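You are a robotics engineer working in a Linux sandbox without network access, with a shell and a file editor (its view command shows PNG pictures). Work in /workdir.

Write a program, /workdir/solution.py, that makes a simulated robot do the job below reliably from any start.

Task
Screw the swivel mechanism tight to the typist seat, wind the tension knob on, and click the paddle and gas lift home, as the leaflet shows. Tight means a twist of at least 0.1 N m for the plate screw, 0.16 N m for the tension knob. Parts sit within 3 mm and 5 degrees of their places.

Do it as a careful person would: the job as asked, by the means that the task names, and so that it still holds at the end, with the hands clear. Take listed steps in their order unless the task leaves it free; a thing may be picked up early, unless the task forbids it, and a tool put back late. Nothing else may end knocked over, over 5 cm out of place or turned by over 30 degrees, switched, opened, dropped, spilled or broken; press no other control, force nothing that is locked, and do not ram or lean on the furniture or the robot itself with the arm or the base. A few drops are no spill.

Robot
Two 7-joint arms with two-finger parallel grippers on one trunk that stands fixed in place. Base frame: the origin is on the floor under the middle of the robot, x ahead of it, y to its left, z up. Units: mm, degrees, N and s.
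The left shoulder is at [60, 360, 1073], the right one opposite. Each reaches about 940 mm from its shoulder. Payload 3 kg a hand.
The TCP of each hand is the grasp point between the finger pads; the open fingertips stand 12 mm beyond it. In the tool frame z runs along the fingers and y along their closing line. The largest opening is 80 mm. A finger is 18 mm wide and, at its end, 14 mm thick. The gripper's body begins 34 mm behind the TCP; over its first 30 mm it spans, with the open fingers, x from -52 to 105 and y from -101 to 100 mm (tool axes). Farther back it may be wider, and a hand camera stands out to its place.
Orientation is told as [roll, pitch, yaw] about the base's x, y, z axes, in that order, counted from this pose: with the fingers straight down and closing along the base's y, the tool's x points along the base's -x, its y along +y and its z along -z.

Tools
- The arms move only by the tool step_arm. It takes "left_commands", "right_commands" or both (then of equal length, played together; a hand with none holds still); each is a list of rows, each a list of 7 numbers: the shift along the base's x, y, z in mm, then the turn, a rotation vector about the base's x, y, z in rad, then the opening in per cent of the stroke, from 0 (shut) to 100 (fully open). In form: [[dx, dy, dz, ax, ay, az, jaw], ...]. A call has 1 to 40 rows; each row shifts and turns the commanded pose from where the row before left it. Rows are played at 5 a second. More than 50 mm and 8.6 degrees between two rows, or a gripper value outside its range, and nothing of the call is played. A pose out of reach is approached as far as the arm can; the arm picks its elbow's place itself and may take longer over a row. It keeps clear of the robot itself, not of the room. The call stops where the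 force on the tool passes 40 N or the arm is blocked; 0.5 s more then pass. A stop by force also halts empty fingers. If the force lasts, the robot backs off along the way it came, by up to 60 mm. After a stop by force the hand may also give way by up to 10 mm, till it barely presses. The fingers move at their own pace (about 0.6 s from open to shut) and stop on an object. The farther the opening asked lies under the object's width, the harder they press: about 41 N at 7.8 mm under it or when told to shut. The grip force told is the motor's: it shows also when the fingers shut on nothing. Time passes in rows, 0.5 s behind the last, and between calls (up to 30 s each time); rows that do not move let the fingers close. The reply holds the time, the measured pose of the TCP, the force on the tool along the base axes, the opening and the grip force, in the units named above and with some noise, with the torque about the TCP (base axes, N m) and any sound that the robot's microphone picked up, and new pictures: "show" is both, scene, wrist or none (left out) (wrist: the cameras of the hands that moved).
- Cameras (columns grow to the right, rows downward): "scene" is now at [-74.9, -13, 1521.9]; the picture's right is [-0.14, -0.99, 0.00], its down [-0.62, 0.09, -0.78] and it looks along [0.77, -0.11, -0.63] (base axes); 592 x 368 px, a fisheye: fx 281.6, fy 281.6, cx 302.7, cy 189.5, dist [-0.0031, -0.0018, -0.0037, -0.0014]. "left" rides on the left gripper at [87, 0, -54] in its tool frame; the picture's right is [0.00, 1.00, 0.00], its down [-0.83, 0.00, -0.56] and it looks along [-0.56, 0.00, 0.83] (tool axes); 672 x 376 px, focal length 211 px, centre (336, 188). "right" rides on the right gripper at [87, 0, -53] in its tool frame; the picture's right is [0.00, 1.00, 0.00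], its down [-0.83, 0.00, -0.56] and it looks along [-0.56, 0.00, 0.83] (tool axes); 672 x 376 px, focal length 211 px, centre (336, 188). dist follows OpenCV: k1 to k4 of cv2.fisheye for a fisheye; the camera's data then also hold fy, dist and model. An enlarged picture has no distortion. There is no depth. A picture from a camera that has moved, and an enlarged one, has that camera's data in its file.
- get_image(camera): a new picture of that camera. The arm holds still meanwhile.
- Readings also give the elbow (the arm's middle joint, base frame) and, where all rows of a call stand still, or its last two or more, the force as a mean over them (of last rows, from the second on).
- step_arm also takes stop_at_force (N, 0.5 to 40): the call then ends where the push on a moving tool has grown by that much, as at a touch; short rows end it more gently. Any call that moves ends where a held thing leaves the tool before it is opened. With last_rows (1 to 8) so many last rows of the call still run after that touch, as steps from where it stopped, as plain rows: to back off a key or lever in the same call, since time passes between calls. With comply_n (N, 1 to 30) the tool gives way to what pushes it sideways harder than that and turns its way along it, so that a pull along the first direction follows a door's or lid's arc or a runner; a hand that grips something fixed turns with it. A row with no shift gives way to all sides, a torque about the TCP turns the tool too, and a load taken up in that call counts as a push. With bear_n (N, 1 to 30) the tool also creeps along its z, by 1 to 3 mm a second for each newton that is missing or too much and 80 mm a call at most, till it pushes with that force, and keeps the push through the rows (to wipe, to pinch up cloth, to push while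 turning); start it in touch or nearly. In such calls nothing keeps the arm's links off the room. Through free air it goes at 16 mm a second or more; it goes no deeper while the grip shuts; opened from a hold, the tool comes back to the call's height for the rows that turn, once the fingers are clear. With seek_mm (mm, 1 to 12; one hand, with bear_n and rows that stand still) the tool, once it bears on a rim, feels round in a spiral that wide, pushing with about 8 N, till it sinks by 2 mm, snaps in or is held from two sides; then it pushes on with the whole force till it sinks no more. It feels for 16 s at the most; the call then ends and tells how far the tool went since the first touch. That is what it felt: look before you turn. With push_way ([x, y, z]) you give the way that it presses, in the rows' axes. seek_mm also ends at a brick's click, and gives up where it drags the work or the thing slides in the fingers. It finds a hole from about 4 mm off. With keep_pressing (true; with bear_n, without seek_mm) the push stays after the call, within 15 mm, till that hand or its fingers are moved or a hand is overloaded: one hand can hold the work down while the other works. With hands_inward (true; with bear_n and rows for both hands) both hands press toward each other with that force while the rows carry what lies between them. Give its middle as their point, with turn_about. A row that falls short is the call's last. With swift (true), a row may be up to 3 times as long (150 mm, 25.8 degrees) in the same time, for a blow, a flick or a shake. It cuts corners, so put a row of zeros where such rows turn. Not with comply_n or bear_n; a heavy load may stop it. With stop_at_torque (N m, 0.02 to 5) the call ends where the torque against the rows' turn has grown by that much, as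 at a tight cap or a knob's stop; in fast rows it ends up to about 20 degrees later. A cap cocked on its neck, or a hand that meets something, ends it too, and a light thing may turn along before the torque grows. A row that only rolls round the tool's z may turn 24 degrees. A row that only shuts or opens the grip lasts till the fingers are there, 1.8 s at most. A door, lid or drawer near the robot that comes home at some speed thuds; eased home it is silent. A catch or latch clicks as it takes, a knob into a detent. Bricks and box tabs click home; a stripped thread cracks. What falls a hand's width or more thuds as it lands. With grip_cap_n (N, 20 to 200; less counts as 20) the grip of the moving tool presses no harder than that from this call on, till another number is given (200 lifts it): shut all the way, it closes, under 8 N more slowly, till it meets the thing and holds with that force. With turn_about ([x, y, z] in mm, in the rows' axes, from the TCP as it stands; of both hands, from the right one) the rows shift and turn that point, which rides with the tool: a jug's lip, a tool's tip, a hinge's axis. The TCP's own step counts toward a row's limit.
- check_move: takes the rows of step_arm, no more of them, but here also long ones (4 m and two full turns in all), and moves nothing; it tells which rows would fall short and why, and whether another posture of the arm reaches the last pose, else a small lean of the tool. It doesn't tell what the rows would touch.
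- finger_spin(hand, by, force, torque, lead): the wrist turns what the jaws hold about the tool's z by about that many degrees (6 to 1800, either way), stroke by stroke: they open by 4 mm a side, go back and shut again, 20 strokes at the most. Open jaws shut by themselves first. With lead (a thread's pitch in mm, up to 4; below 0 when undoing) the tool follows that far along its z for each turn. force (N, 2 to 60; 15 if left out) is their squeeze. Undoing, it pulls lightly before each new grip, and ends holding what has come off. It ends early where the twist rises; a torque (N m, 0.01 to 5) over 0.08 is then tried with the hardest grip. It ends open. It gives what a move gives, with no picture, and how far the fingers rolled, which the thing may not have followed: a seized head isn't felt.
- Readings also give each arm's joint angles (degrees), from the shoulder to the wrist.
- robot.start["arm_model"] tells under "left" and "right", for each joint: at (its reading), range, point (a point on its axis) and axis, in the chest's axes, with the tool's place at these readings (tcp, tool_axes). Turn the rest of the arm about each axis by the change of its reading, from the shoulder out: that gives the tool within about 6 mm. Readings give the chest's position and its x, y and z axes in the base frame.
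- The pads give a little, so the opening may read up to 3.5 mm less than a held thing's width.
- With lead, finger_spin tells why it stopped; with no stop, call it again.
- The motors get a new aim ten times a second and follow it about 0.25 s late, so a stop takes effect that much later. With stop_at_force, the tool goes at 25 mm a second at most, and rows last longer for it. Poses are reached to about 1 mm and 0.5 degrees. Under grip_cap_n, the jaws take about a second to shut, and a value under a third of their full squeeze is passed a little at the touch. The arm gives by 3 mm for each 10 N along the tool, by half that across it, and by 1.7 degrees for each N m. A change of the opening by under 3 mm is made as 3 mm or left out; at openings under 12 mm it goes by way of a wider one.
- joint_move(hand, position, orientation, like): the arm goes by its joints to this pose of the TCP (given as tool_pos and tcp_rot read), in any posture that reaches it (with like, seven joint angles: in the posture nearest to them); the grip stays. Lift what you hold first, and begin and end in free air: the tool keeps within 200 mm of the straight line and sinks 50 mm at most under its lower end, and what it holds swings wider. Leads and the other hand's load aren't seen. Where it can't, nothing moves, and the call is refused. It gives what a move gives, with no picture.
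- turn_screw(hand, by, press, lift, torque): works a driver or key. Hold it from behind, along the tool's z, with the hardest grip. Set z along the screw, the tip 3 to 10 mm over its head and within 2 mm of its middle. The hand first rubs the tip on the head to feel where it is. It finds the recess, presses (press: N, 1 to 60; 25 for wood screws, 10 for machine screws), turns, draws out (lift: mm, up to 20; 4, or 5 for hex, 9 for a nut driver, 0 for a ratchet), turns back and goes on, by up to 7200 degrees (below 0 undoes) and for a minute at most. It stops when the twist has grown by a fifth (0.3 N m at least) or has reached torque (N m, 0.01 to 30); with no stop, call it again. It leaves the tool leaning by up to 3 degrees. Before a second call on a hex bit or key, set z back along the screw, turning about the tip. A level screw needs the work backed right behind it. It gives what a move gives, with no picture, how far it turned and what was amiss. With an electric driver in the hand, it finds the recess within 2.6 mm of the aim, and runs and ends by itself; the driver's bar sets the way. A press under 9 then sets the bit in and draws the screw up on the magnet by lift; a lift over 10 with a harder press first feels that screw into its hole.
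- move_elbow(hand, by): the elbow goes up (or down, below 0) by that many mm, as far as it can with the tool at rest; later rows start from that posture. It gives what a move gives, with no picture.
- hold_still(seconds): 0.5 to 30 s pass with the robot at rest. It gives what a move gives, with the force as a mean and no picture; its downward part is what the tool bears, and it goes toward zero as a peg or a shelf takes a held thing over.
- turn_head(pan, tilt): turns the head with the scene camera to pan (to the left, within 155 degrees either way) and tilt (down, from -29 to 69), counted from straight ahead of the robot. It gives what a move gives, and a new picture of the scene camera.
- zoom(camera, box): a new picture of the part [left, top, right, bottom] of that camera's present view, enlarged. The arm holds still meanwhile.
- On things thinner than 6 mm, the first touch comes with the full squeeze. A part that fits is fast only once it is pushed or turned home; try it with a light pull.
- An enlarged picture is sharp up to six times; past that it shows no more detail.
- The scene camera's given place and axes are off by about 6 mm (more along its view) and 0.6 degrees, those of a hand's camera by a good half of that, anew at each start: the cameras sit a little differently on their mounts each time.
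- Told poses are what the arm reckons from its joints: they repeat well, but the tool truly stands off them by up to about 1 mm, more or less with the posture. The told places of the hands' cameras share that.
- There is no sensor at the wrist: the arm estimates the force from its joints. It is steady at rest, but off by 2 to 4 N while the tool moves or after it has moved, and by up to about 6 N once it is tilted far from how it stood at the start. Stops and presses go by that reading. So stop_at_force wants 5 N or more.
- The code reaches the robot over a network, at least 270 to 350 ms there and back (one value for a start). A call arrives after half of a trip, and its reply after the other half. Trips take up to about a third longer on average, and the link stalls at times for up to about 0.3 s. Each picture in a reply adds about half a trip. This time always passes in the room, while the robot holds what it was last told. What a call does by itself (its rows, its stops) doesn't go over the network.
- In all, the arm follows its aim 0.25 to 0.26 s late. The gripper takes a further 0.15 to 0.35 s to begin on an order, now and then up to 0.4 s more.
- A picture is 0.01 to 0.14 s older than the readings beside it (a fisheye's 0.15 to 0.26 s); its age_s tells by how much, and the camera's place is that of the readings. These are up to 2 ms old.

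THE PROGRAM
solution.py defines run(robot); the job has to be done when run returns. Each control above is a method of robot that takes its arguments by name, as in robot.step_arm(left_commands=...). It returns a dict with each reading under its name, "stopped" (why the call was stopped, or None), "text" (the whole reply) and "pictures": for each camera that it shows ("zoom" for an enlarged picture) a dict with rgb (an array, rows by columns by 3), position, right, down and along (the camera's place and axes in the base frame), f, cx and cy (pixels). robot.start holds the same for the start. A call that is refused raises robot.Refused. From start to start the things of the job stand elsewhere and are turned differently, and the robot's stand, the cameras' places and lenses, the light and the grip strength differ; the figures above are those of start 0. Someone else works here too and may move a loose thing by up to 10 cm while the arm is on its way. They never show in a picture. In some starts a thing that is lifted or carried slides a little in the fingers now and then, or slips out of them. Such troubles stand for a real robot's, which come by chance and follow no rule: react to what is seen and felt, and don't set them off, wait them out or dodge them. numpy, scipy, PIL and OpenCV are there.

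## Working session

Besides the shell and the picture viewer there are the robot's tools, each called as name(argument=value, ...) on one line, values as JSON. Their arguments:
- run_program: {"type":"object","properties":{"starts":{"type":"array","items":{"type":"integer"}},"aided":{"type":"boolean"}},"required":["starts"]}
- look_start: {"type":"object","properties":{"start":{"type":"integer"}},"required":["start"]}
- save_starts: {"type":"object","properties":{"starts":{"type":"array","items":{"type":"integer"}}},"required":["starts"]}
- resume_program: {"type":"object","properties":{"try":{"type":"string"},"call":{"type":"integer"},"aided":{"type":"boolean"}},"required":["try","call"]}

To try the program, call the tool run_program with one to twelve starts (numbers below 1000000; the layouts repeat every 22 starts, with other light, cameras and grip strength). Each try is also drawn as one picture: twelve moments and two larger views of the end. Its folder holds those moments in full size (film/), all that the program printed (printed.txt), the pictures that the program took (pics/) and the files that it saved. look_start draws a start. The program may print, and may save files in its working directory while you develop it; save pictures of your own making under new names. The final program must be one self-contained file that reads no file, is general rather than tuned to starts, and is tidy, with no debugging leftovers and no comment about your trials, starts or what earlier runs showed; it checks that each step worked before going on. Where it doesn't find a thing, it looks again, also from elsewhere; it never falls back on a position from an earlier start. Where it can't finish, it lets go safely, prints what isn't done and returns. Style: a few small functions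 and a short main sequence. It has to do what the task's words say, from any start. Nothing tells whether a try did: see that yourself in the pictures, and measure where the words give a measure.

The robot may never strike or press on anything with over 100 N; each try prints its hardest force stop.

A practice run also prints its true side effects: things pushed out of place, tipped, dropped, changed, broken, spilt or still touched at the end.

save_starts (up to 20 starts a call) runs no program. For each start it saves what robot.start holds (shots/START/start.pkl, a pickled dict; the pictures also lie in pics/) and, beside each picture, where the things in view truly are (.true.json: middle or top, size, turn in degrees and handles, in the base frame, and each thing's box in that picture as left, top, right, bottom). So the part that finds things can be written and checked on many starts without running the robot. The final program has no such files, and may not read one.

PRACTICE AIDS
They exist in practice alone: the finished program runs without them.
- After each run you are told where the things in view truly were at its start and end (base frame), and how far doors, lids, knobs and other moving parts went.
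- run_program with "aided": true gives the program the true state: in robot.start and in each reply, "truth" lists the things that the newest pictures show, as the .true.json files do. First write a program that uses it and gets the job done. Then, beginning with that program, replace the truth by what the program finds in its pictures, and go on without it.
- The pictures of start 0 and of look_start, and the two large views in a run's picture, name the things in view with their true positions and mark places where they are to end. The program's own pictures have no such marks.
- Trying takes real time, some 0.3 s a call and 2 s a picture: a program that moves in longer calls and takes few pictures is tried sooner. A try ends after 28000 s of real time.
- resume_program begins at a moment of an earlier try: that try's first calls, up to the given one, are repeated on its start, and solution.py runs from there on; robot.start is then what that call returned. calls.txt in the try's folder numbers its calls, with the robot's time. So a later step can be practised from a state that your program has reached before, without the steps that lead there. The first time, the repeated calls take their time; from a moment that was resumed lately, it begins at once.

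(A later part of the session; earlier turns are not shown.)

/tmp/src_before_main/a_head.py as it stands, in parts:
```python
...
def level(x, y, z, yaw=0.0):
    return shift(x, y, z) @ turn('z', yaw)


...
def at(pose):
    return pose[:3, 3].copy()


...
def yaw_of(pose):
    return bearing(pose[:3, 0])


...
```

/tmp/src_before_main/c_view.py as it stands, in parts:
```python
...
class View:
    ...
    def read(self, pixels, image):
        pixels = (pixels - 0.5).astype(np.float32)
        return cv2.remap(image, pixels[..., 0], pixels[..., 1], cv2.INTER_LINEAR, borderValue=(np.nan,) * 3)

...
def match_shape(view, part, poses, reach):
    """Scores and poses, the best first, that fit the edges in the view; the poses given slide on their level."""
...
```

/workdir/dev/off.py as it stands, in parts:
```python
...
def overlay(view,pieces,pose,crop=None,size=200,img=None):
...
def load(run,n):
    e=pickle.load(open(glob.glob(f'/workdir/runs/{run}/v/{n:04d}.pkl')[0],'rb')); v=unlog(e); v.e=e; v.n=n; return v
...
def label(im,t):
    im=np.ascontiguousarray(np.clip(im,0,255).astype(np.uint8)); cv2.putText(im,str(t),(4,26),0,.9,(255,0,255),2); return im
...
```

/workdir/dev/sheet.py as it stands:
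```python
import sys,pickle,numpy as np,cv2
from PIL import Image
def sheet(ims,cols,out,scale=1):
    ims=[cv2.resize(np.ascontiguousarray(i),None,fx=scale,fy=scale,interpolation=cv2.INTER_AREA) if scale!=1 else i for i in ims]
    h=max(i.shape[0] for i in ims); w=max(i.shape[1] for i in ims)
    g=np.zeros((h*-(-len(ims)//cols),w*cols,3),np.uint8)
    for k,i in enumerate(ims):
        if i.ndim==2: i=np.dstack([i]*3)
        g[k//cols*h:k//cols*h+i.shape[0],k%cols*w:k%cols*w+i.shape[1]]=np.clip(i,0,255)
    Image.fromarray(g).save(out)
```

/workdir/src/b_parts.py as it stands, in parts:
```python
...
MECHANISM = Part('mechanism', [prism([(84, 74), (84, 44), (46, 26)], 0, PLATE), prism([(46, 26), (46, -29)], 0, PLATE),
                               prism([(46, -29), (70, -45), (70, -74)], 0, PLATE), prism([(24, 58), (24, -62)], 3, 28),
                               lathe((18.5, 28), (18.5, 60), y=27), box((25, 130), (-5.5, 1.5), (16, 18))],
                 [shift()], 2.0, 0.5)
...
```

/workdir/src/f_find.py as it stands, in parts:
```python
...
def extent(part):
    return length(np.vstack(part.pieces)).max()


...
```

```bash
cd /workdir; cat src/h_steps.py src/i_assemble.py
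```

```text
# ---------------------------------------------------------------- making ready

def level_grips(screw, floor):
    """The ways to take a lying screw by its head with the hand nearly in line with it."""
    return [Grip(low_grip(screw, [0, 0, 0], floor, 8.5, yaw_of(screw.pose) + 180, -lean), 22, (8, 12), -lean)
            for lean in (72, 66, 60)]


def lies_ready(scene, screw):
    """Whether the screw lies at the near edge of the seat, its head toward the robot."""
    seat, half = scene.squared_seat()
    pose = inverse(seat) @ screw.pose
    return abs(pose[0, 3] + half[0] - 30) < 12 and abs(pose[1, 3]) < 100 and abs(wrap(yaw_of(pose) - 180)) < 20


def edge_places(scene, screw):
    """The free places for a screw along the near edge of the seat, clear of where the lever will be."""
    seat, half = scene.squared_seat()
    taken = [at(other.pose) for other in scene.screws if other is not screw and other.pose is not None]
    taken += [apply(scene.seat, TAB * [1, 1, 0])]
    poses = [(seat @ level(30 - half[0], y, 0, 180) @ SCREW.rests[0], abs(y) / 20) for y in (-84, -42, 0, 42, 84)]
    return [(pose, cost) for pose, cost in poses if length(np.subtract(taken, at(pose))).min() > 32]


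def pinch(scene, pull):
    """Poses of both shut hands at the seat's sides from which they have room to pull it so far."""
    seat, half = scene.squared_seat()
    solids = scene.solids('seat')
    for ahead in (-60, -85, -30, 0, 30):
        hands = [[seat @ hand_at((ahead, arm.sign * (half[1] + 19), -10), yaw * arm.sign, lean)
                  for yaw, lean in ((-90, 0), (90, 0))] for arm in scene.arms]
        hands = [[pose for pose in poses if free(solids, arm, pose, 0) and all(
            arm.reaches(moved) and room(solids, arm, moved, 0) > MARGIN
            for share in np.linspace(0, 1.2, 8) for moved in [shift(*share * pull) @ pose])]
            for arm, poses in zip(scene.arms, hands)]
        if all(hands):
            return [poses[0] for poses in hands]
    return None


def move_both(scene, step, rows, **options):
    """Shift both hands by so many equal steps, the first for the left hand and the second for the right."""
    commands = {}
    for arm, each in zip(scene.arms, step):
        commands.update(arm.commands(shift(*each * k) @ arm.aim for k in range(1, rows + 1)))
    stopped = scene.left.call('step_arm', **commands, **options)['stopped']
    for arm in scene.arms:
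        arm.aim = arm.pose
    return stopped


def draw_seat(scene, hands, pull):
    """Press the seat between both hands and slide it."""
    for arm, pose in zip(scene.arms, hands):
        arm.opening = 0
        cross(scene, arm, pose)
    inward = np.array([[0, -1.0, 0], [0, 1.0, 0]]) @ scene.squared_seat()[0][:3, :3].T
    middle = (at(scene.left.pose) - at(scene.right.pose)) / 2
    press = dict(bear_n=25, hands_inward=True, turn_about=list(map(float, middle)))
    move_both(scene, 2 * inward, 5)
    move_both(scene, 0 * inward, 6, **press)
    rows = int(np.ceil(length(pull) / 5))
    stopped = move_both(scene, [pull / rows] * 2, rows, **press)
    move_both(scene, -3 * inward, 6)
    move_both(scene, [np.array([0, 0, 15.0])] * 2, 5)
    scene.move_seat(shift(*pull * (0.5 if stopped else 0.9)) @ scene.seat)


def slide_seat(scene, goal):
    """Slide the seat's middle to a place; parts that are in the way are set aside."""
    for _ in range(6):
        pull = np.r_[goal - at(scene.seat)[:2], 0]
        if length(pull) < 12:
            return
        seat, half = scene.squared_seat()
        swept = solid(seat, np.r_[box(*np.c_[-half - 6, half + 6], (-99, 0)), box(*np.c_[-half, half], (0,)) + pull], 60)
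        gaps = {thing: gap([swept], apply(thing.pose, np.vstack(thing.part.pieces))).min() for thing in scene.loose()}
        hands = pinch(scene, pull)
        if hands and min(gaps.values(), default=1) > 0:
            draw_seat(scene, hands, pull)
            find_seat(scene, scene.nearer(at(scene.seat)))
        elif gaps:
            set_aside(scene, min(gaps, key=gaps.get), [(swept[0], swept[1] + [20, 50, 0], 0)])
    raise Trouble('the seat could not be moved')


def make_room(scene, screw):
    """Move what keeps the hand from a screw: a loose part, or else the seat."""
    arm = scene.nearer(at(screw.pose))
    grips = grips_from_above(screw, scene.floor(arm, at(screw.pose))[2])
    for thing in scene.loose():
        if gap(thing.solids(), at(screw.pose)) < 130 and choose(scene, arm, screw, grips, edge_places(scene, screw), thing):
            return set_aside(scene, thing, [solid(screw.pose, box(*[(-70, 70)] * 3))])
    seat, half = scene.squared_seat()
    spot = apply(inverse(seat), at(screw.pose))[:2]
    away = -np.sign(spot) * (abs(spot) - half == max(abs(spot) - half))
    slide_seat(scene, at(seat)[:2] + 30 * away)


def lay_ready(scene, screw):
    """Bring a screw to the near edge of the seat; one that had to be taken askew needs a second go."""
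    find(scene, scene.right if screw.pose is None else scene.nearer(at(screw.pose)), screw)
    for _ in range(6):
        if lies_ready(scene, screw):
            return
        for arm in sorted(scene.arms, key=lambda arm: length(at(screw.pose) - arm.shoulder) + 100 * arm.sign):
            if carry(scene, arm, screw, edge_places(scene, screw)):
                find(scene, arm, screw)
                break
        else:
            make_room(scene, screw)
    raise Trouble('a screw could not be laid ready')


def lay_screws(scene):
    find_seat(scene, scene.right)
    for screw in sorted(scene.screws, key=lambda screw: screw.pose is None):
        if screw.pose is None or not lies_ready(scene, screw):
            lay_ready(scene, screw)


def bring_seat_near(scene):
    """Slide the seat to where the arms reach all of its holes."""
    find_seat(scene, scene.nearer(at(scene.seat)))
    (x, y), (rack_x, rack_y) = at(scene.seat)[:2], at(scene.station)[:2]
    slide_seat(scene, np.minimum((x, y), (max(655, rack_x - 174), max(70, rack_y + 245))))


# ---------------------------------------------------------------- the steps of the leaflet

def misfit(scene, arm):
    """Look into each hole of the plate for the bore of its insert; gives how far apart they are at the worst."""
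    holes, bores = [], []
    for guess in apply(scene.mechanism.pose, HOLES + [0, 0, PLATE]):
        view = look(scene, arm, guess, 12)
        holes.append(shape_in(view, circle(4.2), shift(*guess), 5))
        if holes[-1] is None:
            raise Trouble('a hole of the mechanism was not seen')
        bores.append(shape_in(view, circle(2.8), shift(*holes[-1] - [0, 0, 9]), 3))
    scene.mechanism.pose = shift(z=-PLATE) @ fit_level(HOLES, np.array(holes))
    if any(bore is None for bore in bores):
        return np.inf
    scene.seat = shift(z=9 - PLATE) @ fit_level(HOLES, np.array(bores))
    return length(apply(scene.mechanism.pose, HOLES) - apply(scene.seat, HOLES)).max()


def edge_over(scene, arm, hand):
    """Grip the mechanism where the hand let it go, and move it the last bit; gives the new pose of the hand."""
    arm.opening = 60
    travel(scene, arm, backed(hand))
    arm.move(shift(z=4) @ hand, step=8)
    arm.settle(hand)
    arm.grip(0)
    arm.settle(scene.seat @ inverse(scene.mechanism.pose) @ arm.pose)
    hand, scene.mechanism.pose = arm.pose, scene.seat
    let_go(arm, 60)
    return hand


def place_mechanism(scene):
    """Set the mechanism on the seat, and shift it till its holes lie over the inserts."""
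    arm, mechanism = scene.left, scene.mechanism
    if scene.inside(at(mechanism.pose))[0] > 0:
        set_aside(scene, mechanism, [solid(scene.seat, SEAT * [1, 1, -1] - [0, 0, 9])])
    find_seat(scene, arm)
    find(scene, arm, mechanism)
    if pick(scene, arm, mechanism, [(scene.seat, 0)]) is None:
        raise Trouble('the hand finds no way to bring the mechanism to the seat')
    hand = put(scene, arm, scene.seat)
    find(scene, arm, mechanism)
    for allowed in np.linspace(0.7, 1.5, 7):
        if misfit(scene, arm) < allowed:
            mechanism.fitted = True
            return
        hand = edge_over(scene, arm, hand)
    raise Trouble('the holes of the mechanism did not come over the inserts')


def head_in(view, pose, known, stiffness):
    """The pose of an upright screw by the bright ring on its head, or None; its place is best known along one way."""
    top, eye = apply(pose, HEAD_TOP), at(view.pose)
    image, grid = view.plan(view.light(), top, 17, 0.2)
    spots = round_spots(image, 0.2, (3.4, 4.3), (4.7, 6)) * (abs(grid - top).max(2) < 11)
    if spots.max() < 0.25:
        return None
    ray = grid.reshape(-1, 3)[spots.argmax()] - eye
    start = eye + ray * ((top - eye) @ known) / (ray @ known)
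    ways = np.c_[view.pose[:3, :2], ray / length(ray)]

    def place(x):
        return shift(*start - top + ways @ x[:3]) @ pose @ shift(*HEAD_TOP) @ turn('yx', *x[3:]) @ shift(*-HEAD_TOP)
    return fit_outline(view, [ring(HEAD_RING, HEAD_TOP[2])], place, [0, 0, stiffness, 0.01, 0.01], (0.8, 0.5, 0.4), True)


def insert_screw(scene, screw, k):
    """Take a screw that lies ready and guide it into a hole; gives the arm and where that sees the hole."""
    hole = apply(scene.mechanism.pose, HOLES[k] + PLATE * UP)
    near = scene.nearer(hole)
    for arm in (near, scene.other(near)):
        find(scene, arm, screw)
        goal = pick(scene, arm, screw, turns_at(shift(*hole - SCREW_TIP - 4.5 * UP)), level_grips)
        if goal is not None:
            break
    else:
        raise Trouble('no hand finds a way to bring a screw to its hole')
    hole = sight(scene, arm, goal @ inverse(arm.held), circle(4.2), shift(*hole))
    hole += (scene.seat - scene.mechanism.pose)[:3] @ [*HOLES[k], 1] * [1, 1, 0]
    seen = head_in(arm.shoot(at(arm.pose @ arm.held), 14), arm.pose @ arm.held, arm.pose[:3, 0], 0.1)
    if seen is None:
        raise Trouble('the screw was not seen in the fingers')
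    arm.held = inverse(arm.pose) @ seen
    hand = level(*hole - SCREW_TIP, yaw_of(goal)) @ inverse(arm.held)
    arm.settle(shift(z=3) @ hand, apply(arm.held, SCREW_TIP))
    arm.feel(shift(z=-10) @ hand)
    if hand[2, 3] - arm.pose[2, 3] < 4:
        raise Trouble('the screw did not go into its hole')
    let_go(arm, 22)
    return arm, hole


def straighten(scene, arm, screw, hole):
    """Close the fingers over the hole, along the way that the screw leans in it."""
    lean, solids = at(screw.pose) - hole, scene.solids(screw)
    arm.opening = 2 * length(lean[:2]) + 17
    for off, flip in product((0, 20, -20, 40, -40), (90, -90)):
        hand = hand_at(hole + (FINGERTIP + 3) * UP, bearing(lean) + off + flip)
        if free(solids, arm, hand):
            travel(scene, arm, backed(hand))
            if not arm.feel(hand, step=2):
                arm.grip(0)
            return let_go(arm, 24)


def set_screw(scene, screw, k):
    """Stand a screw upright in a hole."""
    find_seat(scene, scene.nearer(at(scene.seat)))
    lay_ready(scene, screw)
    arm, hole = insert_screw(scene, screw, k)
    upright = shift(*hole + HEAD_OVER_PLATE * UP)
    for _ in range(4):
        seen = head_in(arm.shoot(at(upright), 14), upright, UP, 3)
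        if seen is None:
            break
        screw.pose = seen
        if seen[2, 2] > 0.99 and length(at(seen) - at(upright)) < 3:
            screw.pose, screw.fitted = scene.seat @ shift(*HOLES[k] + (PLATE + HEAD_OVER_PLATE) * UP), True
            return
        straighten(scene, arm, screw, hole)
    raise Trouble('the screw does not stand in its hole')


def set_screws(scene):
    """Fill the empty holes, each with the screw that lies on its side."""
    holes = apply(scene.seat, HOLES)
    standing = [at(screw.pose) for screw in scene.screws if screw.fitted]
    empty = [k for k in np.argsort(holes[:, 1]) if all(length(holes[k] - each) > 30 for each in standing)]
    screws = sorted((screw for screw in scene.screws if not screw.fitted), key=lambda screw: screw.pose[1, 3])
    for screw, k in zip(screws, empty):
        set_screw(scene, screw, k)


def take_driver(scene):
    """The driver is held leaning, so that the camera sees its bit past the way bar."""
    arm, driver = scene.right, scene.driver
    find_driver(scene)
    tips = [at(screw.pose) + 15 * UP for screw in scene.screws]
    poses = [driver.pose] + [level(*tip - DRIVER_TIP, arm.outward(tip)) for tip in tips]
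    for lean in (17, 21, 25, 30):
        grip = Grip(hand_at((0, 0, -16), 180, lean), 64, (39, 45), 0)
        if all(arm.reaches(shift(z=rise) @ pose @ grip.pose) for pose in poses for rise in (0, 110)):
            arm.opening = grip.opening
            travel(scene, arm, shift(z=45) @ driver.pose @ grip.pose)
            close_on(arm, driver, grip)
            return arm.move(shift(z=90) @ arm.aim, step=10)
    raise Trouble('the driver cannot be brought to all of the screws')


def find_bit(scene, arm):
    """Hold the driver over its rack and see where its bit is; a slip turns it about the fingers."""
    travel(scene, arm, shift(z=95) @ scene.driver.pose @ inverse(arm.held))
    guess = arm.pose @ arm.held @ shift(*DRIVER_TIP)
    tip = shape_in(arm.shoot(at(guess), 30), BIT, guess, 20)
    if tip is None:
        raise Trouble('the bit of the driver was not seen')
    was, now = apply(inverse(arm.pose), [at(guess), tip])
    arm.held = nudge(np.r_[0, 0, 0, np.degrees(np.cross(was, now)) / (was @ was)]) @ arm.held


def drive(scene, screw):
    """Press the driver on a screw till its clutch clicks."""
    arm = scene.right
    find_bit(scene, arm)

    def hand(top):
        return level(*top - DRIVER_TIP, arm.outward(top)) @ inverse(arm.held)
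    travel(scene, arm, shift(z=28) @ hand(at(screw.pose)))
    guess = shift(*scene.floor(arm, at(screw.pose)) + (PLATE + HEAD_OVER_PLATE) * UP)
    seen = head_in(arm.shoot(at(guess), 16), guess, UP, 3)
    if seen is None:
        raise Trouble('the head of a screw was not seen')
    on_top = hand(apply(seen, HEAD_TOP))
    arm.settle(shift(z=8) @ on_top, apply(arm.held, DRIVER_TIP))
    arm.feel(shift(z=-9) @ on_top, force=5)
    scene.sounds.clear()
    for _ in range(7):
        arm.bear(9, rows=10)
        if scene.heard('click'):
            break
    screw.fast = scene.heard('click') and on_top[2, 3] - arm.pose[2, 3] > 4.5
    arm.move(shift(z=25) @ on_top, step=6)
    if not screw.fast:
        raise Trouble('a screw did not go down tight')


def return_driver(scene):
    arm, driver = scene.right, scene.driver
    find_bit(scene, arm)
    mouth = apply(scene.station, RACK_HOLE)
    hole = shape_in(arm.shoot(mouth, 20), circle(4.7), shift(*mouth), 8)
    if hole is None:
        raise Trouble('the hole in the rack was not seen')
    hand = shift(*hole - mouth) @ driver.pose @ inverse(arm.held)
    arm.settle(shift(z=78) @ hand, apply(arm.held, DRIVER_TIP))
    arm.feel(shift(z=-4) @ hand, step=3)
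    if arm.pose[2, 3] - hand[2, 3] > 25:
        raise Trouble('the driver did not go into its rack')
    arm.load = None
    arm.grip(64)
    arm.move(shift(z=55) @ hand, step=10)


def drive_screws(scene):
    loose = [screw for screw in scene.screws if not screw.fast]
    if loose:
        find_seat(scene, scene.right)
        take_driver(scene)
        for screw in loose:
            drive(scene, screw)
        return_driver(scene)
```

```bash
cd /workdir; cat src/j_finish.py src/k_main.py dev/hooks.py dev/off.py dev/see.py dev/ed.py dev/build.sh dev/layouts.py
```

```text
def fetch(scene, thing, goals, grips):
    """Take a thing up for one of the goals; if no hand can, it is first put beside the seat. Gives arm and goal."""
    for _ in range(3):
        find(scene, scene.nearer(at(thing.pose)), thing)
        near = scene.nearer(at(thing.pose))
        for arm in (near, scene.other(near)):
            goal = pick(scene, arm, thing, goals, grips)
            if goal is not None:
                return arm, goal
        beside = apply(scene.station, BENCH.min(0)) * [1, 0, 0] + [50, scene.seat[1, 3] + 240, 0]
        carry(scene, near, thing, resting_places(scene, near, thing, beside))
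    raise Trouble(f'no hand finds a way to bring the {thing.part.name} to its place')


def slip_on(scene, thing, place, goals, grips, mark):
    """Lower a thing on the pin at a place, whose end looks like the mark; gives the arm and how deep it went."""
    arm, goal = fetch(scene, thing, goals, grips)
    end = sight(scene, arm, goal @ inverse(arm.held), mark, place)
    hand = shift(*end - at(goal)) @ goal @ inverse(arm.held)
    arm.settle(shift(z=8) @ hand)
    arm.feel(shift(z=-25) @ hand)
    return arm, hand[2, 3]


def touch_top(scene, thing):
    """Lay shut fingers on the top of a fitted part; gives the arm and how much higher than expected it is."""
    top = apply(thing.pose, np.vstack(thing.part.pieces).max(0) * UP)
    arm, solids = scene.nearer(top), scene.solids(thing)
    arm.opening = 0
    for lean, yaw in product((0, 10, 20, 30), (180, 135, 225)):
        hand = hand_at(top, arm.outward(top) + yaw, lean) @ shift(z=-FINGERTIP)
        if free(solids, arm, hand) and arm.reaches(shift(z=20) @ hand):
            travel(scene, arm, shift(z=20) @ hand)
            if arm.feel(shift(z=-15) @ hand):
                return arm, arm.pose[2, 3] - hand[2, 3]
            break
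    thing.fitted = False
    raise Trouble(f'the {thing.part.name} was not felt in its place')


def upright_grips(thing, floor):
    return [grip for grip in grips_from_above(thing, floor) if (thing.pose @ grip.pose)[2, 2] < -0.999]


def wind_knob(scene):
    """Set the knob on the stud, spin it till the twist rises, and feel that it has gone down."""
    knob = scene.knob
    find_seat(scene, scene.nearer(at(scene.seat)))
    stud = scene.mechanism.pose @ shift(*STUD)
    if not knob.fitted:
        arm, _ = slip_on(scene, knob, stud, turns_at(stud), upright_grips, circle(3))
        arm.load = None
        for _ in range(7):
            knob.fitted = 'torque asked' in arm.use('finger_spin', by=1800, force=15, torque=0.3, lead=1.25)['text']
            if knob.fitted:
                break
        else:
            arm.load = knob
            raise Trouble('the knob did not catch its thread')
        knob.pose = stud @ shift(z=-KNOB_TRAVEL)
        let_go(arm, 58)
    arm, high = touch_top(scene, knob)
    let_go(arm, 0)
    if high > 5:
        raise Trouble('the knob is tight before it is down')


def press_home(scene, thing):
    """Press on the top of a part, harder and harder, till it snaps home."""
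    arm, _ = touch_top(scene, thing)
    for force in (15, 22, 30):
        if not scene.heard('snap', 'click'):
            arm.bear(force)
    if not scene.heard('snap', 'click'):
        arm.feel(shift(z=-6) @ arm.aim, force=15, step=0.3)
    else:
        arm.ease()
    let_go(arm, 0)
    if not scene.heard('snap', 'click'):
        raise Trouble(f'the {thing.part.name} did not click home')


def side_grips(paddle, floor):
    return [grip for grip in grips_from_above(paddle, floor) if abs(grip.pose[0, 1]) > 0.9]


def fit_paddle(scene):
    paddle = scene.paddle
    find_seat(scene, scene.nearer(at(scene.seat)))
    if not paddle.fitted:
        tab = scene.mechanism.pose @ shift(*TAB)
        arm, height = slip_on(scene, paddle, tab, [(tab @ turn('z', -90), 0)], side_grips, TAB_END)
        if height - arm.pose[2, 3] < 6:
            arm.bear(10, seek_mm=4)
        arm.bear(10)
        arm.ease()
        if not 11 < height - arm.pose[2, 3] < 23:
            raise Trouble('the paddle did not go on its tab')
        let_go(arm, 34)
        paddle.fitted = True
    press_home(scene, paddle)


def fit_lift(scene):
    lift, arm = scene.lift, scene.right
    if not lift.fitted:
        find(scene, arm, lift)
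        find_seat(scene, arm)
        sink_lift(scene, arm, apply(scene.mechanism.pose, SOCKET))
        lift.fitted = True
    press_home(scene, lift)


# ---------------------------------------------------------------- the main sequence

def recover(scene):
    """After trouble: note what has slipped out of a hand, put back what it still holds, and draw it back."""
    for arm in scene.arms:
        arm.aim = arm.pose
        if arm.load and arm.grip(0) < 2:
            arm.load.pose = shift(*scene.floor(arm, at(arm.pose @ arm.held))) @ arm.load.part.rests[0]
            arm.load = None
        if arm.load:
            arm.move(arm.drawn_in(shift(z=30) @ arm.aim), step=6)
            return_driver(scene) if arm.load is scene.driver else put(scene, arm, arm.load.pose)
        elif length(at(arm.pose) - at(arm.home)) > 20:
            arm.grip(min(arm.width + 10, STROKE) if arm.width > 2 else 0)
            arm.move(arm.drawn_in(backed(arm.aim, 30)), step=6)


def attempt(scene, step):
    """Do a step, beginning it anew after trouble; tells whether it came out right."""
    scene.sounds.clear()
    for count in range(6):
        try:
            if count:
                recover(scene)
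            step(scene)
            return True
        except Exception as trouble:
            print(f'{step.__name__}: {trouble}')
    return False


def stand_clear(scene):
    """Lower what a hand may still hold till it rests, let it go, and park both hands."""
    for arm in scene.arms:
        if arm.load:
            arm.feel(shift(z=-300) @ arm.aim, step=4)
            let_go(arm, min(arm.width + 14, STROKE))
        park(scene, arm)


STEPS = [('find the parts', survey), ('lay the screws ready', lay_screws), ('draw the seat near', bring_seat_near),
         ('set the mechanism on the seat', place_mechanism), ('stand the screws in their holes', set_screws),
         ('drive the screws tight', drive_screws), ('wind the tension knob on', wind_knob),
         ('click the paddle home', fit_paddle), ('click the gas lift home', fit_lift)]


def run(robot):
    scene, steps = Scene(robot), list(STEPS)
    while steps and attempt(scene, steps[0][1]):
        steps.pop(0)
    if steps:
        attempt(scene, recover)
    attempt(scene, stand_clear)
    print('Not done: ' + '; '.join(words for words, _ in steps) if steps else 'The seat is assembled.')


# ======== dev hooks
import pickle, os, sys, time, traceback
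from PIL import Image
np.set_printoptions(precision=1, suppress=True, linewidth=220)
TRUE={}; SHOTS=[0]; VERBOSE=[1]
def say(*a):
    if VERBOSE[0]: print(*a,flush=True)
class Proxy:
    def __init__(s,robot,n=0): s.robot,s.n,s.start,s.Refused,s.truth=robot,n,robot.start,robot.Refused,[]
    def __getattr__(s,name):
        f=getattr(s.robot,name)
        def g(**k):
            s.n+=1; r=f(**k); s.last=r
            if name in('zoom','get_image','turn_head'): s.truth=r.get('truth',[])
            extra=' | '.join(l for l in r['text'].split('\n') if l.startswith(('heard','stopped','fingers','strokes','sank','seek','went')))
            if (r.get('stopped') and 'as much as was asked' not in r['stopped']) or 'heard' in extra or name=='finger_spin' or 'seek_mm' in k: say(f'   #{s.n} {name} >',brief(r))
            return r
        return g
def brief(r):
    return ' | '.join(l for l in r['text'].split('\n') if not l.startswith(('left_','right_','chest','head','clock','left joints','right joints','stops so','truth')))[:330]
_shoot=Arm.shoot
def shoot(self,point,half):
    v=_shoot(self,point,half); v.truth=self.robot.truth; v.n=self.robot.n
    os.makedirs('v',exist_ok=True)
    pickle.dump(dict(rgb=v.rgb.astype(np.uint8),f=v.f,centre=v.centre,told=v.told,pose=v.pose,point=point,half=half,tcp=self.pose,held=self.held,width=self.width,side=self.side,bench=self.bench,truth=v.truth,by=[f.name for f in traceback.extract_stack()[-5:-1]]),open(f'v/{v.n:04d}.pkl','wb'))
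    return v
Arm.shoot=shoot
def draw(view,name,pieces=None,pose=None,marks=()):
    im=view.rgb.astype(np.uint8).copy()
    if pieces is not None:
        for u in view.project(apply(pose,outline(view,pieces,pose,5)[0])): cv2.circle(im,(int(u[0]),int(u[1])),0,(255,0,255),-1)
    for m in marks:
        u=view.project(m); cv2.drawMarker(im,(int(u[0]),int(u[1])),(0,255,0),cv2.MARKER_CROSS,9)
    Image.fromarray(im).save(f'd{view.n:04d}_{name}.png')
def true(scene,name,near=None,cam=None):
    if cam: scene.robot.get_image(camera=cam)
    T=[t for t in scene.robot.truth if name in t['name']]
    if near is not None: T=sorted(T,key=lambda t:length(np.array(t['centre'])-near))[:1]
    return [(t['centre'],t.get('yaw'),t.get('tilt')) for t in T]
def pp(pose): return 'None' if pose is None else f'{at(pose)} y{yaw_of(pose):.1f}'
def show(a,tag=''):
    r=a.readings; h=a.side
    say(tag,'#',a.robot.n,r['clock'],r[h+'_tool_pos'],r[h+'_tcp_rot'],'F',r[h+'_contact_force'],'w',a.width,'q',[int(q) for q in r[h+'_joint angles']])
PARTS={p.name:p for p in (MECHANISM,SCREW,KNOB,PADDLE,LIFT,DRIVER)}
def allthings(scene): return [scene.mechanism,scene.knob,scene.paddle,scene.lift,scene.driver,*scene.screws]
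def checkpoint(scene,name):
    T=allthings(scene)
    S=dict(n=scene.robot.n,scene={k:v for k,v in vars(scene).items() if isinstance(v,(np.ndarray,int,float,set))},things=[{k:v for k,v in vars(t).items() if k!='part'} for t in T],
           arms=[dict({k:v for k,v in vars(a).items() if k not in('robot','readings','load','sounds')},load=T.index(a.load) if a.load else None) for a in scene.arms],readings={k:v for k,v in scene.left.readings.items() if k not in('pictures','truth')})
    pickle.dump(S,open(f'ck_{name}.pkl','wb')); say('CHECKPOINT',name,'call',S['n'],'clock',scene.left.readings['clock'])
def restore(robot,path):
    S=pickle.load(open(path,'rb')); p=Proxy(robot,S['n']); p.start=S['readings']; scene=Scene(p); vars(scene).update(S['scene']); T=allthings(scene)
    for t,d in zip(T,S['things']): vars(t).update(d)
    for a,d in zip(scene.arms,S['arms']): vars(a).update(d); a.load=None if d['load'] is None else T[d['load']]
    return scene
def wrapf(name,after):
    f=globals()[name]
    def g(*a,**k):
        r=f(*a,**k); after(r,*a,**k); return r
    globals()[name]=g
wrapf('overview',lambda r,s:say('overview',pp(s.seat),at(s.station)))
wrapf('calibrate',lambda r,s,a:say('calibrate',a.side,at(a.mount),Rotation.from_matrix(a.mount[:3,:3]).as_rotvec(degrees=True).round(2).tolist(),pp(s.seat),true(s,'seat')))
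wrapf('find_driver',lambda r,s:say('driver',at(s.station),true(s,'electric')))
wrapf('matches',lambda r,s,a,v,t,near,reach:VERBOSE[0]>1 and say('  matches',v.n,t.part.name,near[:2].round(),[(round(float(c),2),*at(p)[:2].round().tolist()) for c,p in r[:3]]))
wrapf('carry',lambda r,s,a,t,g:say(' carried',r,a.side,t.part.name,'#',s.robot.n))
wrapf('inspect',lambda r,s,a,t,p,*k:say(' inspect',s.robot.n,t.part.name,r,pp(t.pose) if r else p,true(s,t.part.name,p)))
wrapf('sink_lift',lambda r,s,a,m:say(' sunk',at(s.lift.pose),true(s,'lift',cam=a.side)))
wrapf('take',lambda r,s,a,t,g:(say(' take',a.side,t.part.name,pp(t.pose),'lean',a.split(a.pose)[0][:2].round(),'cost',round(g.cost,1),'w',a.width,'#',s.robot.n)))
wrapf('move_both',lambda r,s,*a,**k:r and say('  both',r,at(s.left.pose),s.left.force,at(s.right.pose),s.right.force))
wrapf('find_seat',lambda r,s,a:say('seat',a.side,pp(s.seat),true(s,'seat')))
wrapf('misfit',lambda r,s,a:say('  misfit',round(r,2),(at(s.mechanism.pose)-at(s.seat))[:2],round(yaw_of(s.mechanism.pose)-yaw_of(s.seat),2),true(s,'mechanism')))
wrapf('sight',lambda r,s,a,h,part,p:say('  sight',r-at(p)))

def wrapm(name,after):
    f=getattr(Arm,name)
    def g(self,*a,**k):
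        r=f(self,*a,**k); after(r,self,*a,**k); return r
    setattr(Arm,name,g)
def caller(): return traceback.extract_stack()[-4].name
wrapm('feel',lambda r,a,goal,**k:say('   feel',caller(),'#',a.robot.n,r,at(a.pose)-at(goal),a.force))
wrapm('bear',lambda r,a,f,**k:say('   bear',caller(),f,at(a.pose),a.force))
wrapf('head_in',lambda r,v,p,kn,st:say('   head',v.n,None if r is None else (at(inverse(p)@r),np.degrees((inverse(p)@r)[:2,2]))))
wrapf('shape_in',lambda r,v,part,p,reach:(part is BIT or r is None or reach==8) and say('   shape',part.name,v.n,None if r is None else r-at(p),[round(float(m[0]),2) for m in match_shape(v,part,[p],reach)[:2]]))
wrapf('touch_top',lambda r,s,t:say('  top',t.part.name,r[0].side,round(r[1],1),true(s,t.part.name,cam=r[0].side)))
wrapf('recover',lambda r,s:say(' RECOVERED #',s.robot.n))
def logged(step):
    def g(scene):
        try: step(scene)
        except Exception as e:
            say('TROUBLE #',scene.robot.n,' < '.join(f.name for f in traceback.extract_tb(e.__traceback__)[::-1] if f.name!='g'))
            if not isinstance(e,Trouble): traceback.print_exc()
            raise
        checkpoint(scene,step.__name__)
    g.__name__=step.__name__; return g
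STEPS=[(w,logged(f)) for w,f in STEPS]
_run,_Scene=run,Scene
def run(robot): _run(Proxy(robot))
def resume(robot,path,first=None):
    """go on after the checkpoint's step"""
    global Scene,STEPS
    scene=restore(robot,'/workdir/runs/'+path); names=[f.__name__ for _,f in STEPS]
    STEPS=STEPS[names.index(first) if first else names.index(path.split('ck_')[1][:-4])+1:]
    Scene=lambda r:scene
    _run(robot)
# offline helpers: loads the sources
import sys,glob,pickle; sys.path.insert(0,'/workdir/dev')
for f in sorted(glob.glob('/workdir/src/*.py')): exec(compile(open(f).read(),f,'exec'))
from sheet import sheet
np.set_printoptions(precision=2, suppress=True, linewidth=200)
def unlog(e):
    v=View.__new__(View); v.rgb=e['rgb'].astype(np.float32); v.f=e['f']; v.centre=e['centre']; v.told=e['told']; v.pose=e['pose']; return v
def overlay(view,pieces,pose,crop=None,size=200,img=None):
    im=(view.rgb if img is None else np.dstack([img]*3) if img.ndim==2 else img).clip(0,255).astype(np.uint8)
    u=view.project(apply(pose,outline(view,pieces,pose,3)[0]))
    if crop:
        c=view.project(at(pose)); s=size/(2*crop*view.f/length(at(pose)-at(view.pose)))
        im=cv2.warpAffine(im,np.array([[s,0,size/2-s*(c[0]-.5)],[0,s,size/2-s*(c[1]-.5)]]),(size,size),flags=cv2.INTER_CUBIC); u=(u-c)*s+size/2+.5
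    else: im=im.copy()
    for p in u: cv2.circle(im,(int(p[0]),int(p[1])),0,(255,0,255),-1)
    return im
def load(run,n):
    e=pickle.load(open(glob.glob(f'/workdir/runs/{run}/v/{n:04d}.pkl')[0],'rb')); v=unlog(e); v.e=e; v.n=n; return v
def views(run):
    return [load(run,int(f[-8:-4])) for f in sorted(glob.glob(f'/workdir/runs/{run}/v/*.pkl'))]
def label(im,t):
    im=np.ascontiguousarray(np.clip(im,0,255).astype(np.uint8)); cv2.putText(im,str(t),(4,26),0,.9,(255,0,255),2); return im
def bright(im,g=.65): return 255*(np.clip(im,0,255)/255.)**g
exec(open('/workdir/dev/off.py').read())
run,cols,scale=sys.argv[1],int(sys.argv[2]),float(sys.argv[3])
V=[load(run,int(n)) for n in sys.argv[4:]] or views(run)
sheet([label(bright(v.rgb,.8),v.n) for v in V],cols,'/workdir/my/a.png',scale)
def sub(f,a,b,n=1):
    f='/workdir/'+f; s=open(f).read(); assert s.count(a)>=1,(f,a); open(f,'w').write(s.replace(a,b,n))
def redef(f,name,new):
    """replace a top-level function"""
    import re
    f='/workdir/'+f; s=open(f).read(); m=re.search(r'^def '+name+r'\(.*?(?=^\S|\Z)',s,re.S|re.M); assert m,name
    tail='\n\n' if m.end()<len(s) else ''
    open(f,'w').write(s[:m.start()]+(new.strip('\n')+'\n'+tail if new.strip() else '')+s[m.end():])
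#!/bin/bash
# dev/build.sh experiment.py  -> solution.py for practice; without argument the plain program
cd /workdir
if [ -z "$1" ]; then cat src/*.py > solution.py; else cat src/*.py dev/hooks.py "$@" > solution.py; fi
python3 -m py_compile solution.py
import json,glob
def layout(k):
    out={}
    for f in glob.glob(f'/workdir/shots/{k}/pics/*.true.json'):
        d=json.load(open(f))
        for t in (d if isinstance(d,list) else d['things']): out[(t['name'],tuple(t['centre']))]=t
    return list(out.values())
if __name__=='__main__':
    for k in range(12):
        print(k,' | '.join(f"{t['name'].split()[-1][:5]} {t['centre'][0]:.0f},{t['centre'][1]:.0f} y{t.get('yaw',0):.0f}"+(f" t{t['tilt']}" if 'lift' in t['name'] else '') for t in layout(k)))
```

```bash
cd /workdir; grep -n "" runs/042_start0/printed.txt | cut -c1-220 | sed -n 1,130p; ls runs/042_start0/v | tr '\n' ' ' | cut -c1-900
```

```text
1:overview [787.5 -92.5 795. ] y-90.0 [ 855.4 -358.4  740. ]
2:   feel calibrate # 18 True [-0.4 -0.4 12.8] [0.5 1.5 0.6]
3:calibrate left [ 3.8 -1.7 -1.5] [0.03, -0.08, 0.51] [780.7 -91.3 793.9] y-90.1 [([781.0, -90.0, 767.0], -90.0, 0)]
4: inspect 23 mechanism True [674.6 199.9 738.9] y92.7 [([672.0, 225.0, 770.0], 93.0, 0)]
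5: inspect 27 knob True [833.  151.7 738.9] y35.9 [([833.0, 153.0, 754.0], 145.0, 0)]
6: inspect 31 paddle True [836.8 317.9 738.9] y137.5 [([816.0, 296.0, 750.0], -133.0, 0)]
7:   feel calibrate # 46 True [-0.6  0.9 15.1] [0.2 1.3 2. ]
8:calibrate right [ 2.8  4.9 -3.2] [0.05, 0.15, -0.28] [781.3 -87.8 795.4] y-89.8 [([781.0, -90.0, 767.0], -90.0, 0)]
9:driver [ 854.8 -360.8  740.4] [([855.0, -362.0, 899.0], -90.0, 0), ([856.0, -362.0, 795.0], None, None)]
10: inspect 53 gas lift True [ 787.9 -399.3  765.4] y-85.4 [([786.0, -383.0, 765.0], 2.0, 91)]
11: inspect 57 screw True [ 578.8 -344.2  745.6] y95.8 [([579.0, -351.0, 744.0], -137.0, 78)]
12: inspect 61 screw True [ 724.6 -447.3  745.6] y-97.2 [([725.0, -443.0, 744.0], 134.0, 78)]
13: inspect 63 screw True [ 665.7 -521.5  745.6] y23.0 [([659.0, -526.0, 744.0], -157.0, 77)]
14: inspect 67 screw True [ 588.4 -175.3  745.6] y-33.4 [([584.0, -174.0, 744.0], -163.0, 78)]
15:CHECKPOINT survey call 67 clock 188.3
16:seat right [782.1 -87.8 795.4] y-89.8 [([781.0, -90.0, 767.0], -90.0, 0)]
17: inspect 73 screw True [ 579.3 -344.   745.6] y94.3 [([579.0, -351.0, 744.0], -137.0, 78)]
18:   feel close_on # 77 False [-0.4 -0.6 -0.2] [0.9 0.5 1.2]
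19:   feel close_on # 78 False [-0.1 -0.3  2.6] [-0.1  0.4  4.7]
20: take right screw [ 578.8 -343.6  745.6] y94.2 lean [ 0. -0.] cost 0.0 w 9.6 # 82
21:   feel put # 84 False [0.4 0.2 0.2] [0.6 2.5 1.4]
22:   feel put # 87 False [-0.3  0.   0.8] [-0.1  1.6 -0.1]
23: carried True right screw # 89
24: inspect 91 screw True [651.8 -87.9 800.6] y-174.9 [([657.0, -89.0, 799.0], -49.0, 78)]
25: inspect 93 screw True [ 724.8 -447.4  745.6] y-97.3 [([725.0, -443.0, 744.0], 134.0, 78)]
26:   feel close_on # 97 False [0.2 0.2 0.3] [1.1 0.1 0.4]
27:   feel close_on # 98 True [-0.   0.1  2.8] [0.2 2.4 1.2]
28: take right screw [ 725.  -447.4  745.6] y-96.3 lean [0. 0.] cost 30.0 w 17.2 # 101
29:   feel put # 103 False [-0.   1.2 -0.2] [-1.1 -0.9  0.2]
30:   feel put # 105 False [-0. -0.  0.] [ 2.6  1.4 -0.3]
31: carried True right screw # 107
32: inspect 109 screw True [ 648.9 -129.2  800.6] y179.8 [([655.0, -131.0, 799.0], 50.0, 78)]
33: inspect 111 screw True [ 665.8 -522.   745.6] y22.2 [([659.0, -526.0, 744.0], -157.0, 77)]
34:   feel close_on # 115 False [ 0.3  0.4 -0.9] [-0.8 -0.2  1.9]
35:   feel close_on # 116 False [0.6 0.2 2.7] [0.5 2.7 5.1]
36:   #117 step_arm > stopped in row 1 (right hand): the force on the tool passed its limit at 40 N (the readings are from after the stop); the commanded pose is now the measured one
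37: take right screw [ 666.4 -521.2  745.6] y22.1 lean [0. 0.] cost 0.0 w 9.6 # 119
38:   feel put # 121 False [ 0.3 -0.2 -0.4] [0.2 0.1 1.6]
39:   feel put # 123 False [0.5 0.  0.2] [-0.4  0.7  0.3]
40: carried True right screw # 125
41: inspect 127 screw True [651.4  -3.6 800.6] y-176.4 [([658.0, -5.0, 799.0], 55.0, 78)]
42: inspect 129 screw True [ 588.4 -175.3  745.6] y-33.6 [([584.0, -174.0, 744.0], -163.0, 78)]
43:   feel close_on # 133 False [ 0.8  0.4 -0.4] [-1.   1.3  0.5]
44:   feel close_on # 134 True [0.5 0.9 2.4] [-0.4 -0.1  0.9]
45: take right screw [ 588.6 -175.9  745.6] y-34.4 lean [ -9. -34.] cost 14.4 w 9.6 # 137
46:   feel put # 139 False [ 1.   1.4 -0.6] [0.8 1.9 0.7]
47:   feel put # 145 False [-0.2 -0.2 -0.2] [-2.   1.4 -0.9]
48: carried True right screw # 147
49: inspect 149 screw True [ 650.3 -171.3  800.6] y-176.7 [([657.0, -173.0, 799.0], 54.0, 78)]
50:CHECKPOINT lay_screws call 149 clock 370.3
51:seat right [781.3 -87.2 795.4] y-89.8 [([781.0, -90.0, 767.0], -90.0, 0)]
52:seat right [698.6 -86.  795.4] y-90.6 [([698.0, -89.0, 767.0], -91.0, 0)]
53:seat right [683.8 -84.2 795.4] y-90.6 [([684.0, -87.0, 767.0], -91.0, 0)]
54:CHECKPOINT bring_seat_near call 173 clock 450.1
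55:seat left [684.2 -87.4 793.9] y-90.7 [([684.0, -87.0, 767.0], -91.0, 0)]
56: inspect 180 mechanism False [674.6 199.9 738.9] [([672.0, 225.0, 770.0], 93.0, 0)]
57: inspect 188 mechanism False [ 701.6 -246.6  793.9] [([672.0, 225.0, 770.0], 93.0, 0)]
58: inspect 190 mechanism False [ 671.6 -244.6  793.9] [([672.0, 225.0, 770.0], 93.0, 0)]
59: inspect 192 mechanism False [663.6  69.4 793.9] [([672.0, 225.0, 770.0], 93.0, 0)]
60: inspect 194 mechanism False [ 737.6 -260.6  793.9] [([672.0, 225.0, 770.0], 93.0, 0)]
61: inspect 208 mechanism False [ 681.6 -240.6  793.9] [([672.0, 225.0, 770.0], 93.0, 0)]
62: inspect 210 mechanism False [595.6  31.4 793.9] [([672.0, 225.0, 770.0], 93.0, 0)]
63: inspect 212 mechanism False [727.6  65.4 793.9] [([672.0, 225.0, 770.0], 93.0, 0)]
64: inspect 224 mechanism False [ 703.6 -248.6  793.9] [([672.0, 225.0, 770.0], 93.0, 0)]
65: inspect 239 mechanism False [ 711.8 -251.3  793.9] [([672.0, 225.0, 770.0], 93.0, 0)]
66: inspect 241 mechanism False [ 767.8 -209.3  793.9] [([672.0, 225.0, 770.0], 93.0, 0)]
67: inspect 243 mechanism False [ 683.8 -251.3  793.9] [([672.0, 225.0, 770.0], 93.0, 0)]
68: inspect 265 mechanism False [ 687.8 -243.3  793.9] [([672.0, 225.0, 770.0], 93.0, 0)]
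69: inspect 287 mechanism False [ 711.8 -251.3  793.9] [([672.0, 225.0, 770.0], 93.0, 0)]
70: inspect 289 mechanism False [ 683.8 -249.3  793.9] [([672.0, 225.0, 770.0], 93.0, 0)]
71: inspect 291 mechanism False [ 767.8 -209.3  793.9] [([672.0, 225.0, 770.0], 93.0, 0)]
72: inspect 312 mechanism False [931.8 -50.3 740.4] [([672.0, 225.0, 770.0], 93.0, 0)]
73: inspect 314 mechanism False [931.8 -34.3 740.4] [([672.0, 225.0, 770.0], 93.0, 0)]
74: inspect 316 mechanism False [933.8 -78.3 740.4] [([672.0, 225.0, 770.0], 93.0, 0)]
75: inspect 320 mechanism False [ 711.8 -244.3  795.4] [([672.0, 225.0, 770.0], 93.0, 0)]
76: inspect 334 mechanism True [673.5 203.6 740.4] y93.1 [([672.0, 225.0, 770.0], 93.0, 0)]
77:   feel close_on # 339 False [-0.1 -0.3  0.7] [-0.5  1.8  1. ]
78: take left mechanism [674.4 199.1 740.4] y93.1 lean [-0.  0.] cost -10.0 w 38.0 # 342
79:   feel put # 344 False [-0.3 -0.   0. ] [-1.3  0.2 -5.5]
80:   feel put # 347 False [0.1 0.3 0.7] [ 0.1  2.1 -4.8]
81: inspect 351 mechanism True [684.1 -89.1 793.9] y-90.1 [([683.0, -112.0, 825.0], -90.0, 0)]
82:  misfit 2.33 [-0.3 -2. ] 0.29 [([683.0, -112.0, 825.0], -90.0, 0)]
83:   shape circle 378 None [0.47, 0.38]
84:  misfit inf [ 0.3 -0.1] -0.27 [([684.0, -111.0, 825.0], -91.0, 0)]
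85:   shape circle 394 None [0.48, 0.38]
86:  misfit inf [ 0.4 -0.1] 0.08 [([684.0, -111.0, 825.0], -91.0, 0)]
87:   shape circle 409 None [0.49, 0.33]
88:   shape circle 413 None [0.48, 0.36]
89:  misfit inf [-0.3  0.6] -0.19 [([683.0, -110.0, 825.0], -91.0, 0)]
90:   shape circle 423 None [0.49, 0.32]
91:   shape circle 429 None [0.49, 0.35]
92:  misfit inf [-0.2  0.4] -0.5 [([683.0, -110.0, 825.0], -91.0, 0)]
93:   shape circle 449 None [0.49, 0.33]
94:   shape circle 453 None [0.47, 0.46]
95:  misfit inf [0.2 0.6] -0.53 [([683.0, -110.0, 825.0], -91.0, 0)]
96:   shape circle 467 None [0.41, 0.39]
97:   shape circle 471 None [0.42, 0.37]
98:  misfit inf [-0.2  1.1] -1.05 [([682.0, -110.0, 825.0], -92.0, 0)]
99:TROUBLE # 486 place_mechanism
100:place_mechanism: the holes of the mechanism did not come over the inserts
101: RECOVERED # 488
102: inspect 491 mechanism True [684.2 -83.6 795.4] y-91.6 [([683.0, -110.0, 825.0], -92.0, 0)]
103:   feel close_on # 495 False [-0.2  0.3  0.6] [ 1.  -0.8  1.3]
104: take right mechanism [683.5 -83.7 795.4] y-91.9 lean [ 0. -0.] cost -15.0 w 38.0 # 498
105:   feel put # 500 False [-0.2 -1.  -0.8] [ 1.5  0.8 -6.8]
106:   feel put # 502 False [ 0.3 -0.3  0.2] [ 0.   0.5 -6.5]
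107: carried True right mechanism # 504
108:seat left [684.2 -87.2 793.9] y-90.6 [([684.0, -87.0, 767.0], -91.0, 0)]
109: inspect 511 mechanism False [624.2 176.4 740.4] [([600.0, 177.0, 770.0], 178.0, 0)]
110: inspect 521 mechanism False [ 695.2 -248.1  793.9] [([600.0, 177.0, 770.0], 178.0, 0)]
111: inspect 535 mechanism False [ 673.2 -246.1  793.9] [([600.0, 177.0, 770.0], 178.0, 0)]
112: inspect 561 mechanism False [ 683.8 -251.3  793.9] [([600.0, 177.0, 770.0], 178.0, 0)]
113: inspect 563 mechanism False [ 767.8 -209.3  793.9] [([600.0, 177.0, 770.0], 178.0, 0)]
114: inspect 565 mechanism False [ 711.8 -251.3  793.9] [([600.0, 177.0, 770.0], 178.0, 0)]
115: inspect 587 mechanism False [ 687.8 -243.3  793.9] [([600.0, 177.0, 770.0], 178.0, 0)]
116: inspect 609 mechanism False [ 711.8 -249.3  793.9] [([600.0, 177.0, 770.0], 178.0, 0)]
117: inspect 611 mechanism False [ 683.8 -249.3  793.9] [([600.0, 177.0, 770.0], 178.0, 0)]
118: inspect 613 mechanism False [ 767.8 -209.3  793.9] [([600.0, 177.0, 770.0], 178.0, 0)]
119: inspect 634 mechanism False [931.8 -36.3 740.4] [([600.0, 177.0, 770.0], 178.0, 0)]
120: inspect 636 mechanism False [929.8 -16.3 740.4] [([600.0, 177.0, 770.0], 178.0, 0)]
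121: inspect 640 mechanism False [ 711.8 -244.3  795.4] [([600.0, 177.0, 770.0], 178.0, 0)]
122: inspect 656 mechanism False [ 695.8 -238.3  795.4] [([600.0, 177.0, 770.0], 178.0, 0)]
123: inspect 670 mechanism False [1043.8  157.7  740.4] [([600.0, 177.0, 770.0], 178.0, 0)]
124: inspect 672 mechanism False [1023.8  137.7  740.4] [([600.0, 177.0, 770.0], 178.0, 0)]
125: inspect 674 mechanism False [923.8  83.7 740.4] [([600.0, 177.0, 770.0], 178.0, 0)]
126: inspect 676 mechanism False [1041.8   49.7  740.4] [([600.0, 177.0, 770.0], 178.0, 0)]
127:TROUBLE # 686 find < place_mechanism
128:place_mechanism: the mechanism was not found
129: RECOVERED # 688
130:seat left [684.3 -87.8 793.9] y-90.8 [([684.0, -87.0, 767.0], -91.0, 0)]
0006.pkl 0008.pkl 0010.pkl 0012.pkl 0014.pkl 0016.pkl 0021.pkl 0023.pkl 0025.pkl 0027.pkl 0029.pkl 0031.pkl 0034.pkl 0036.pkl 0038.pkl 0040.pkl 0042.pkl 0044.pkl 0049.pkl 0051.pkl 0053.pkl 0055.pkl 0057.pkl 0059.pkl 0061.pkl 0063.pkl 0065.pkl 0067.pkl 0069.pkl 0071.pkl 0073.pkl 0076.pkl 0091.pkl 0093.pkl 0096.pkl 0109.pkl 0111.pkl 0114.pkl 0127.pkl 0129.pkl 0132.pkl 0149.pkl 0151.pkl 0153.pkl 0163.pkl 0173.pkl 0176.pkl 0178.pkl 0180.pkl 0182.pkl 0184.pkl 0186.pkl 0188.pkl 0190.pkl 0192.pkl 0194.pkl 0197.pkl 0200.pkl 0202.pkl 0204.pkl 0206.pkl 0208.pkl 0210.pkl 0212.pkl 0214.pkl 0216.pkl 0218.pkl 0220.pkl 0222.pkl 0224.pkl 0227.pkl 0229.pkl 0231.pkl 0233.pkl 0235.pkl 0237.pkl 0239.pkl 0241.pkl 0243.pkl 0245.pkl 0247.pkl 0249.pkl 0251.pkl 0253.pkl 0255.pkl 0257.pkl 0259.pkl 0261.pkl 0263.pkl 0265.pkl 0267.pkl 0269.pkl 0271.pkl 0273.pkl 0275.pkl 0277.pkl 0279.pkl 0281.pkl 0283.pkl 0285.pkl 
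```

```bash
cd /workdir; cat > /tmp/a.py <<'E'
exec(open('/workdir/dev/off.py').read())
ims=[]
for n,p in ((23,(674.6,199.9,738.9,92.7)),(178,(674.6,199.9,738.9,92.7)),(180,(674.6,199.9,738.9,92.7)),(509,(624.2,176.4,738.9,178))):
    v=load('042_start0',n); part=MECHANISM
    near=np.array(p[:3]); reach=15+extent(part)/4
    m=match_shape(v,part,[level(*near,y) for y in range(0,360,6)],reach)
    print(n,at(v.pose),[(round(float(s),2),at(q).round(),round(yaw_of(q))) for s,q in m[:3]])
    ims.append(label(overlay(v,part.pieces,level(*p)),n))
sheet(ims,2,'/workdir/my/a.png',1)
E
python3 /tmp/a.py
```

```text
23 [ 671.33  221.57 1101.44] [(0.71, array([675., 200., 739.]), 90), (0.3, array([679., 154., 739.]), 96), (0.22, array([713., 218., 739.]), 150)]
178 [ 660.65  182.07 1100.72] [(0.76, array([675., 200., 739.]), 90), (0.22, array([653., 152., 739.]), 0), (0.21, array([705., 160., 739.]), -168)]
180 [ 789.38  193.55 1083.35] [(0.65, array([675., 200., 739.]), 90), (0.29, array([649., 152., 739.]), -6), (0.23, array([707., 222., 739.]), 156)]
509 [ 610.75  160.28 1101.53] [(0.82, array([624., 177., 739.]), 180)]
```

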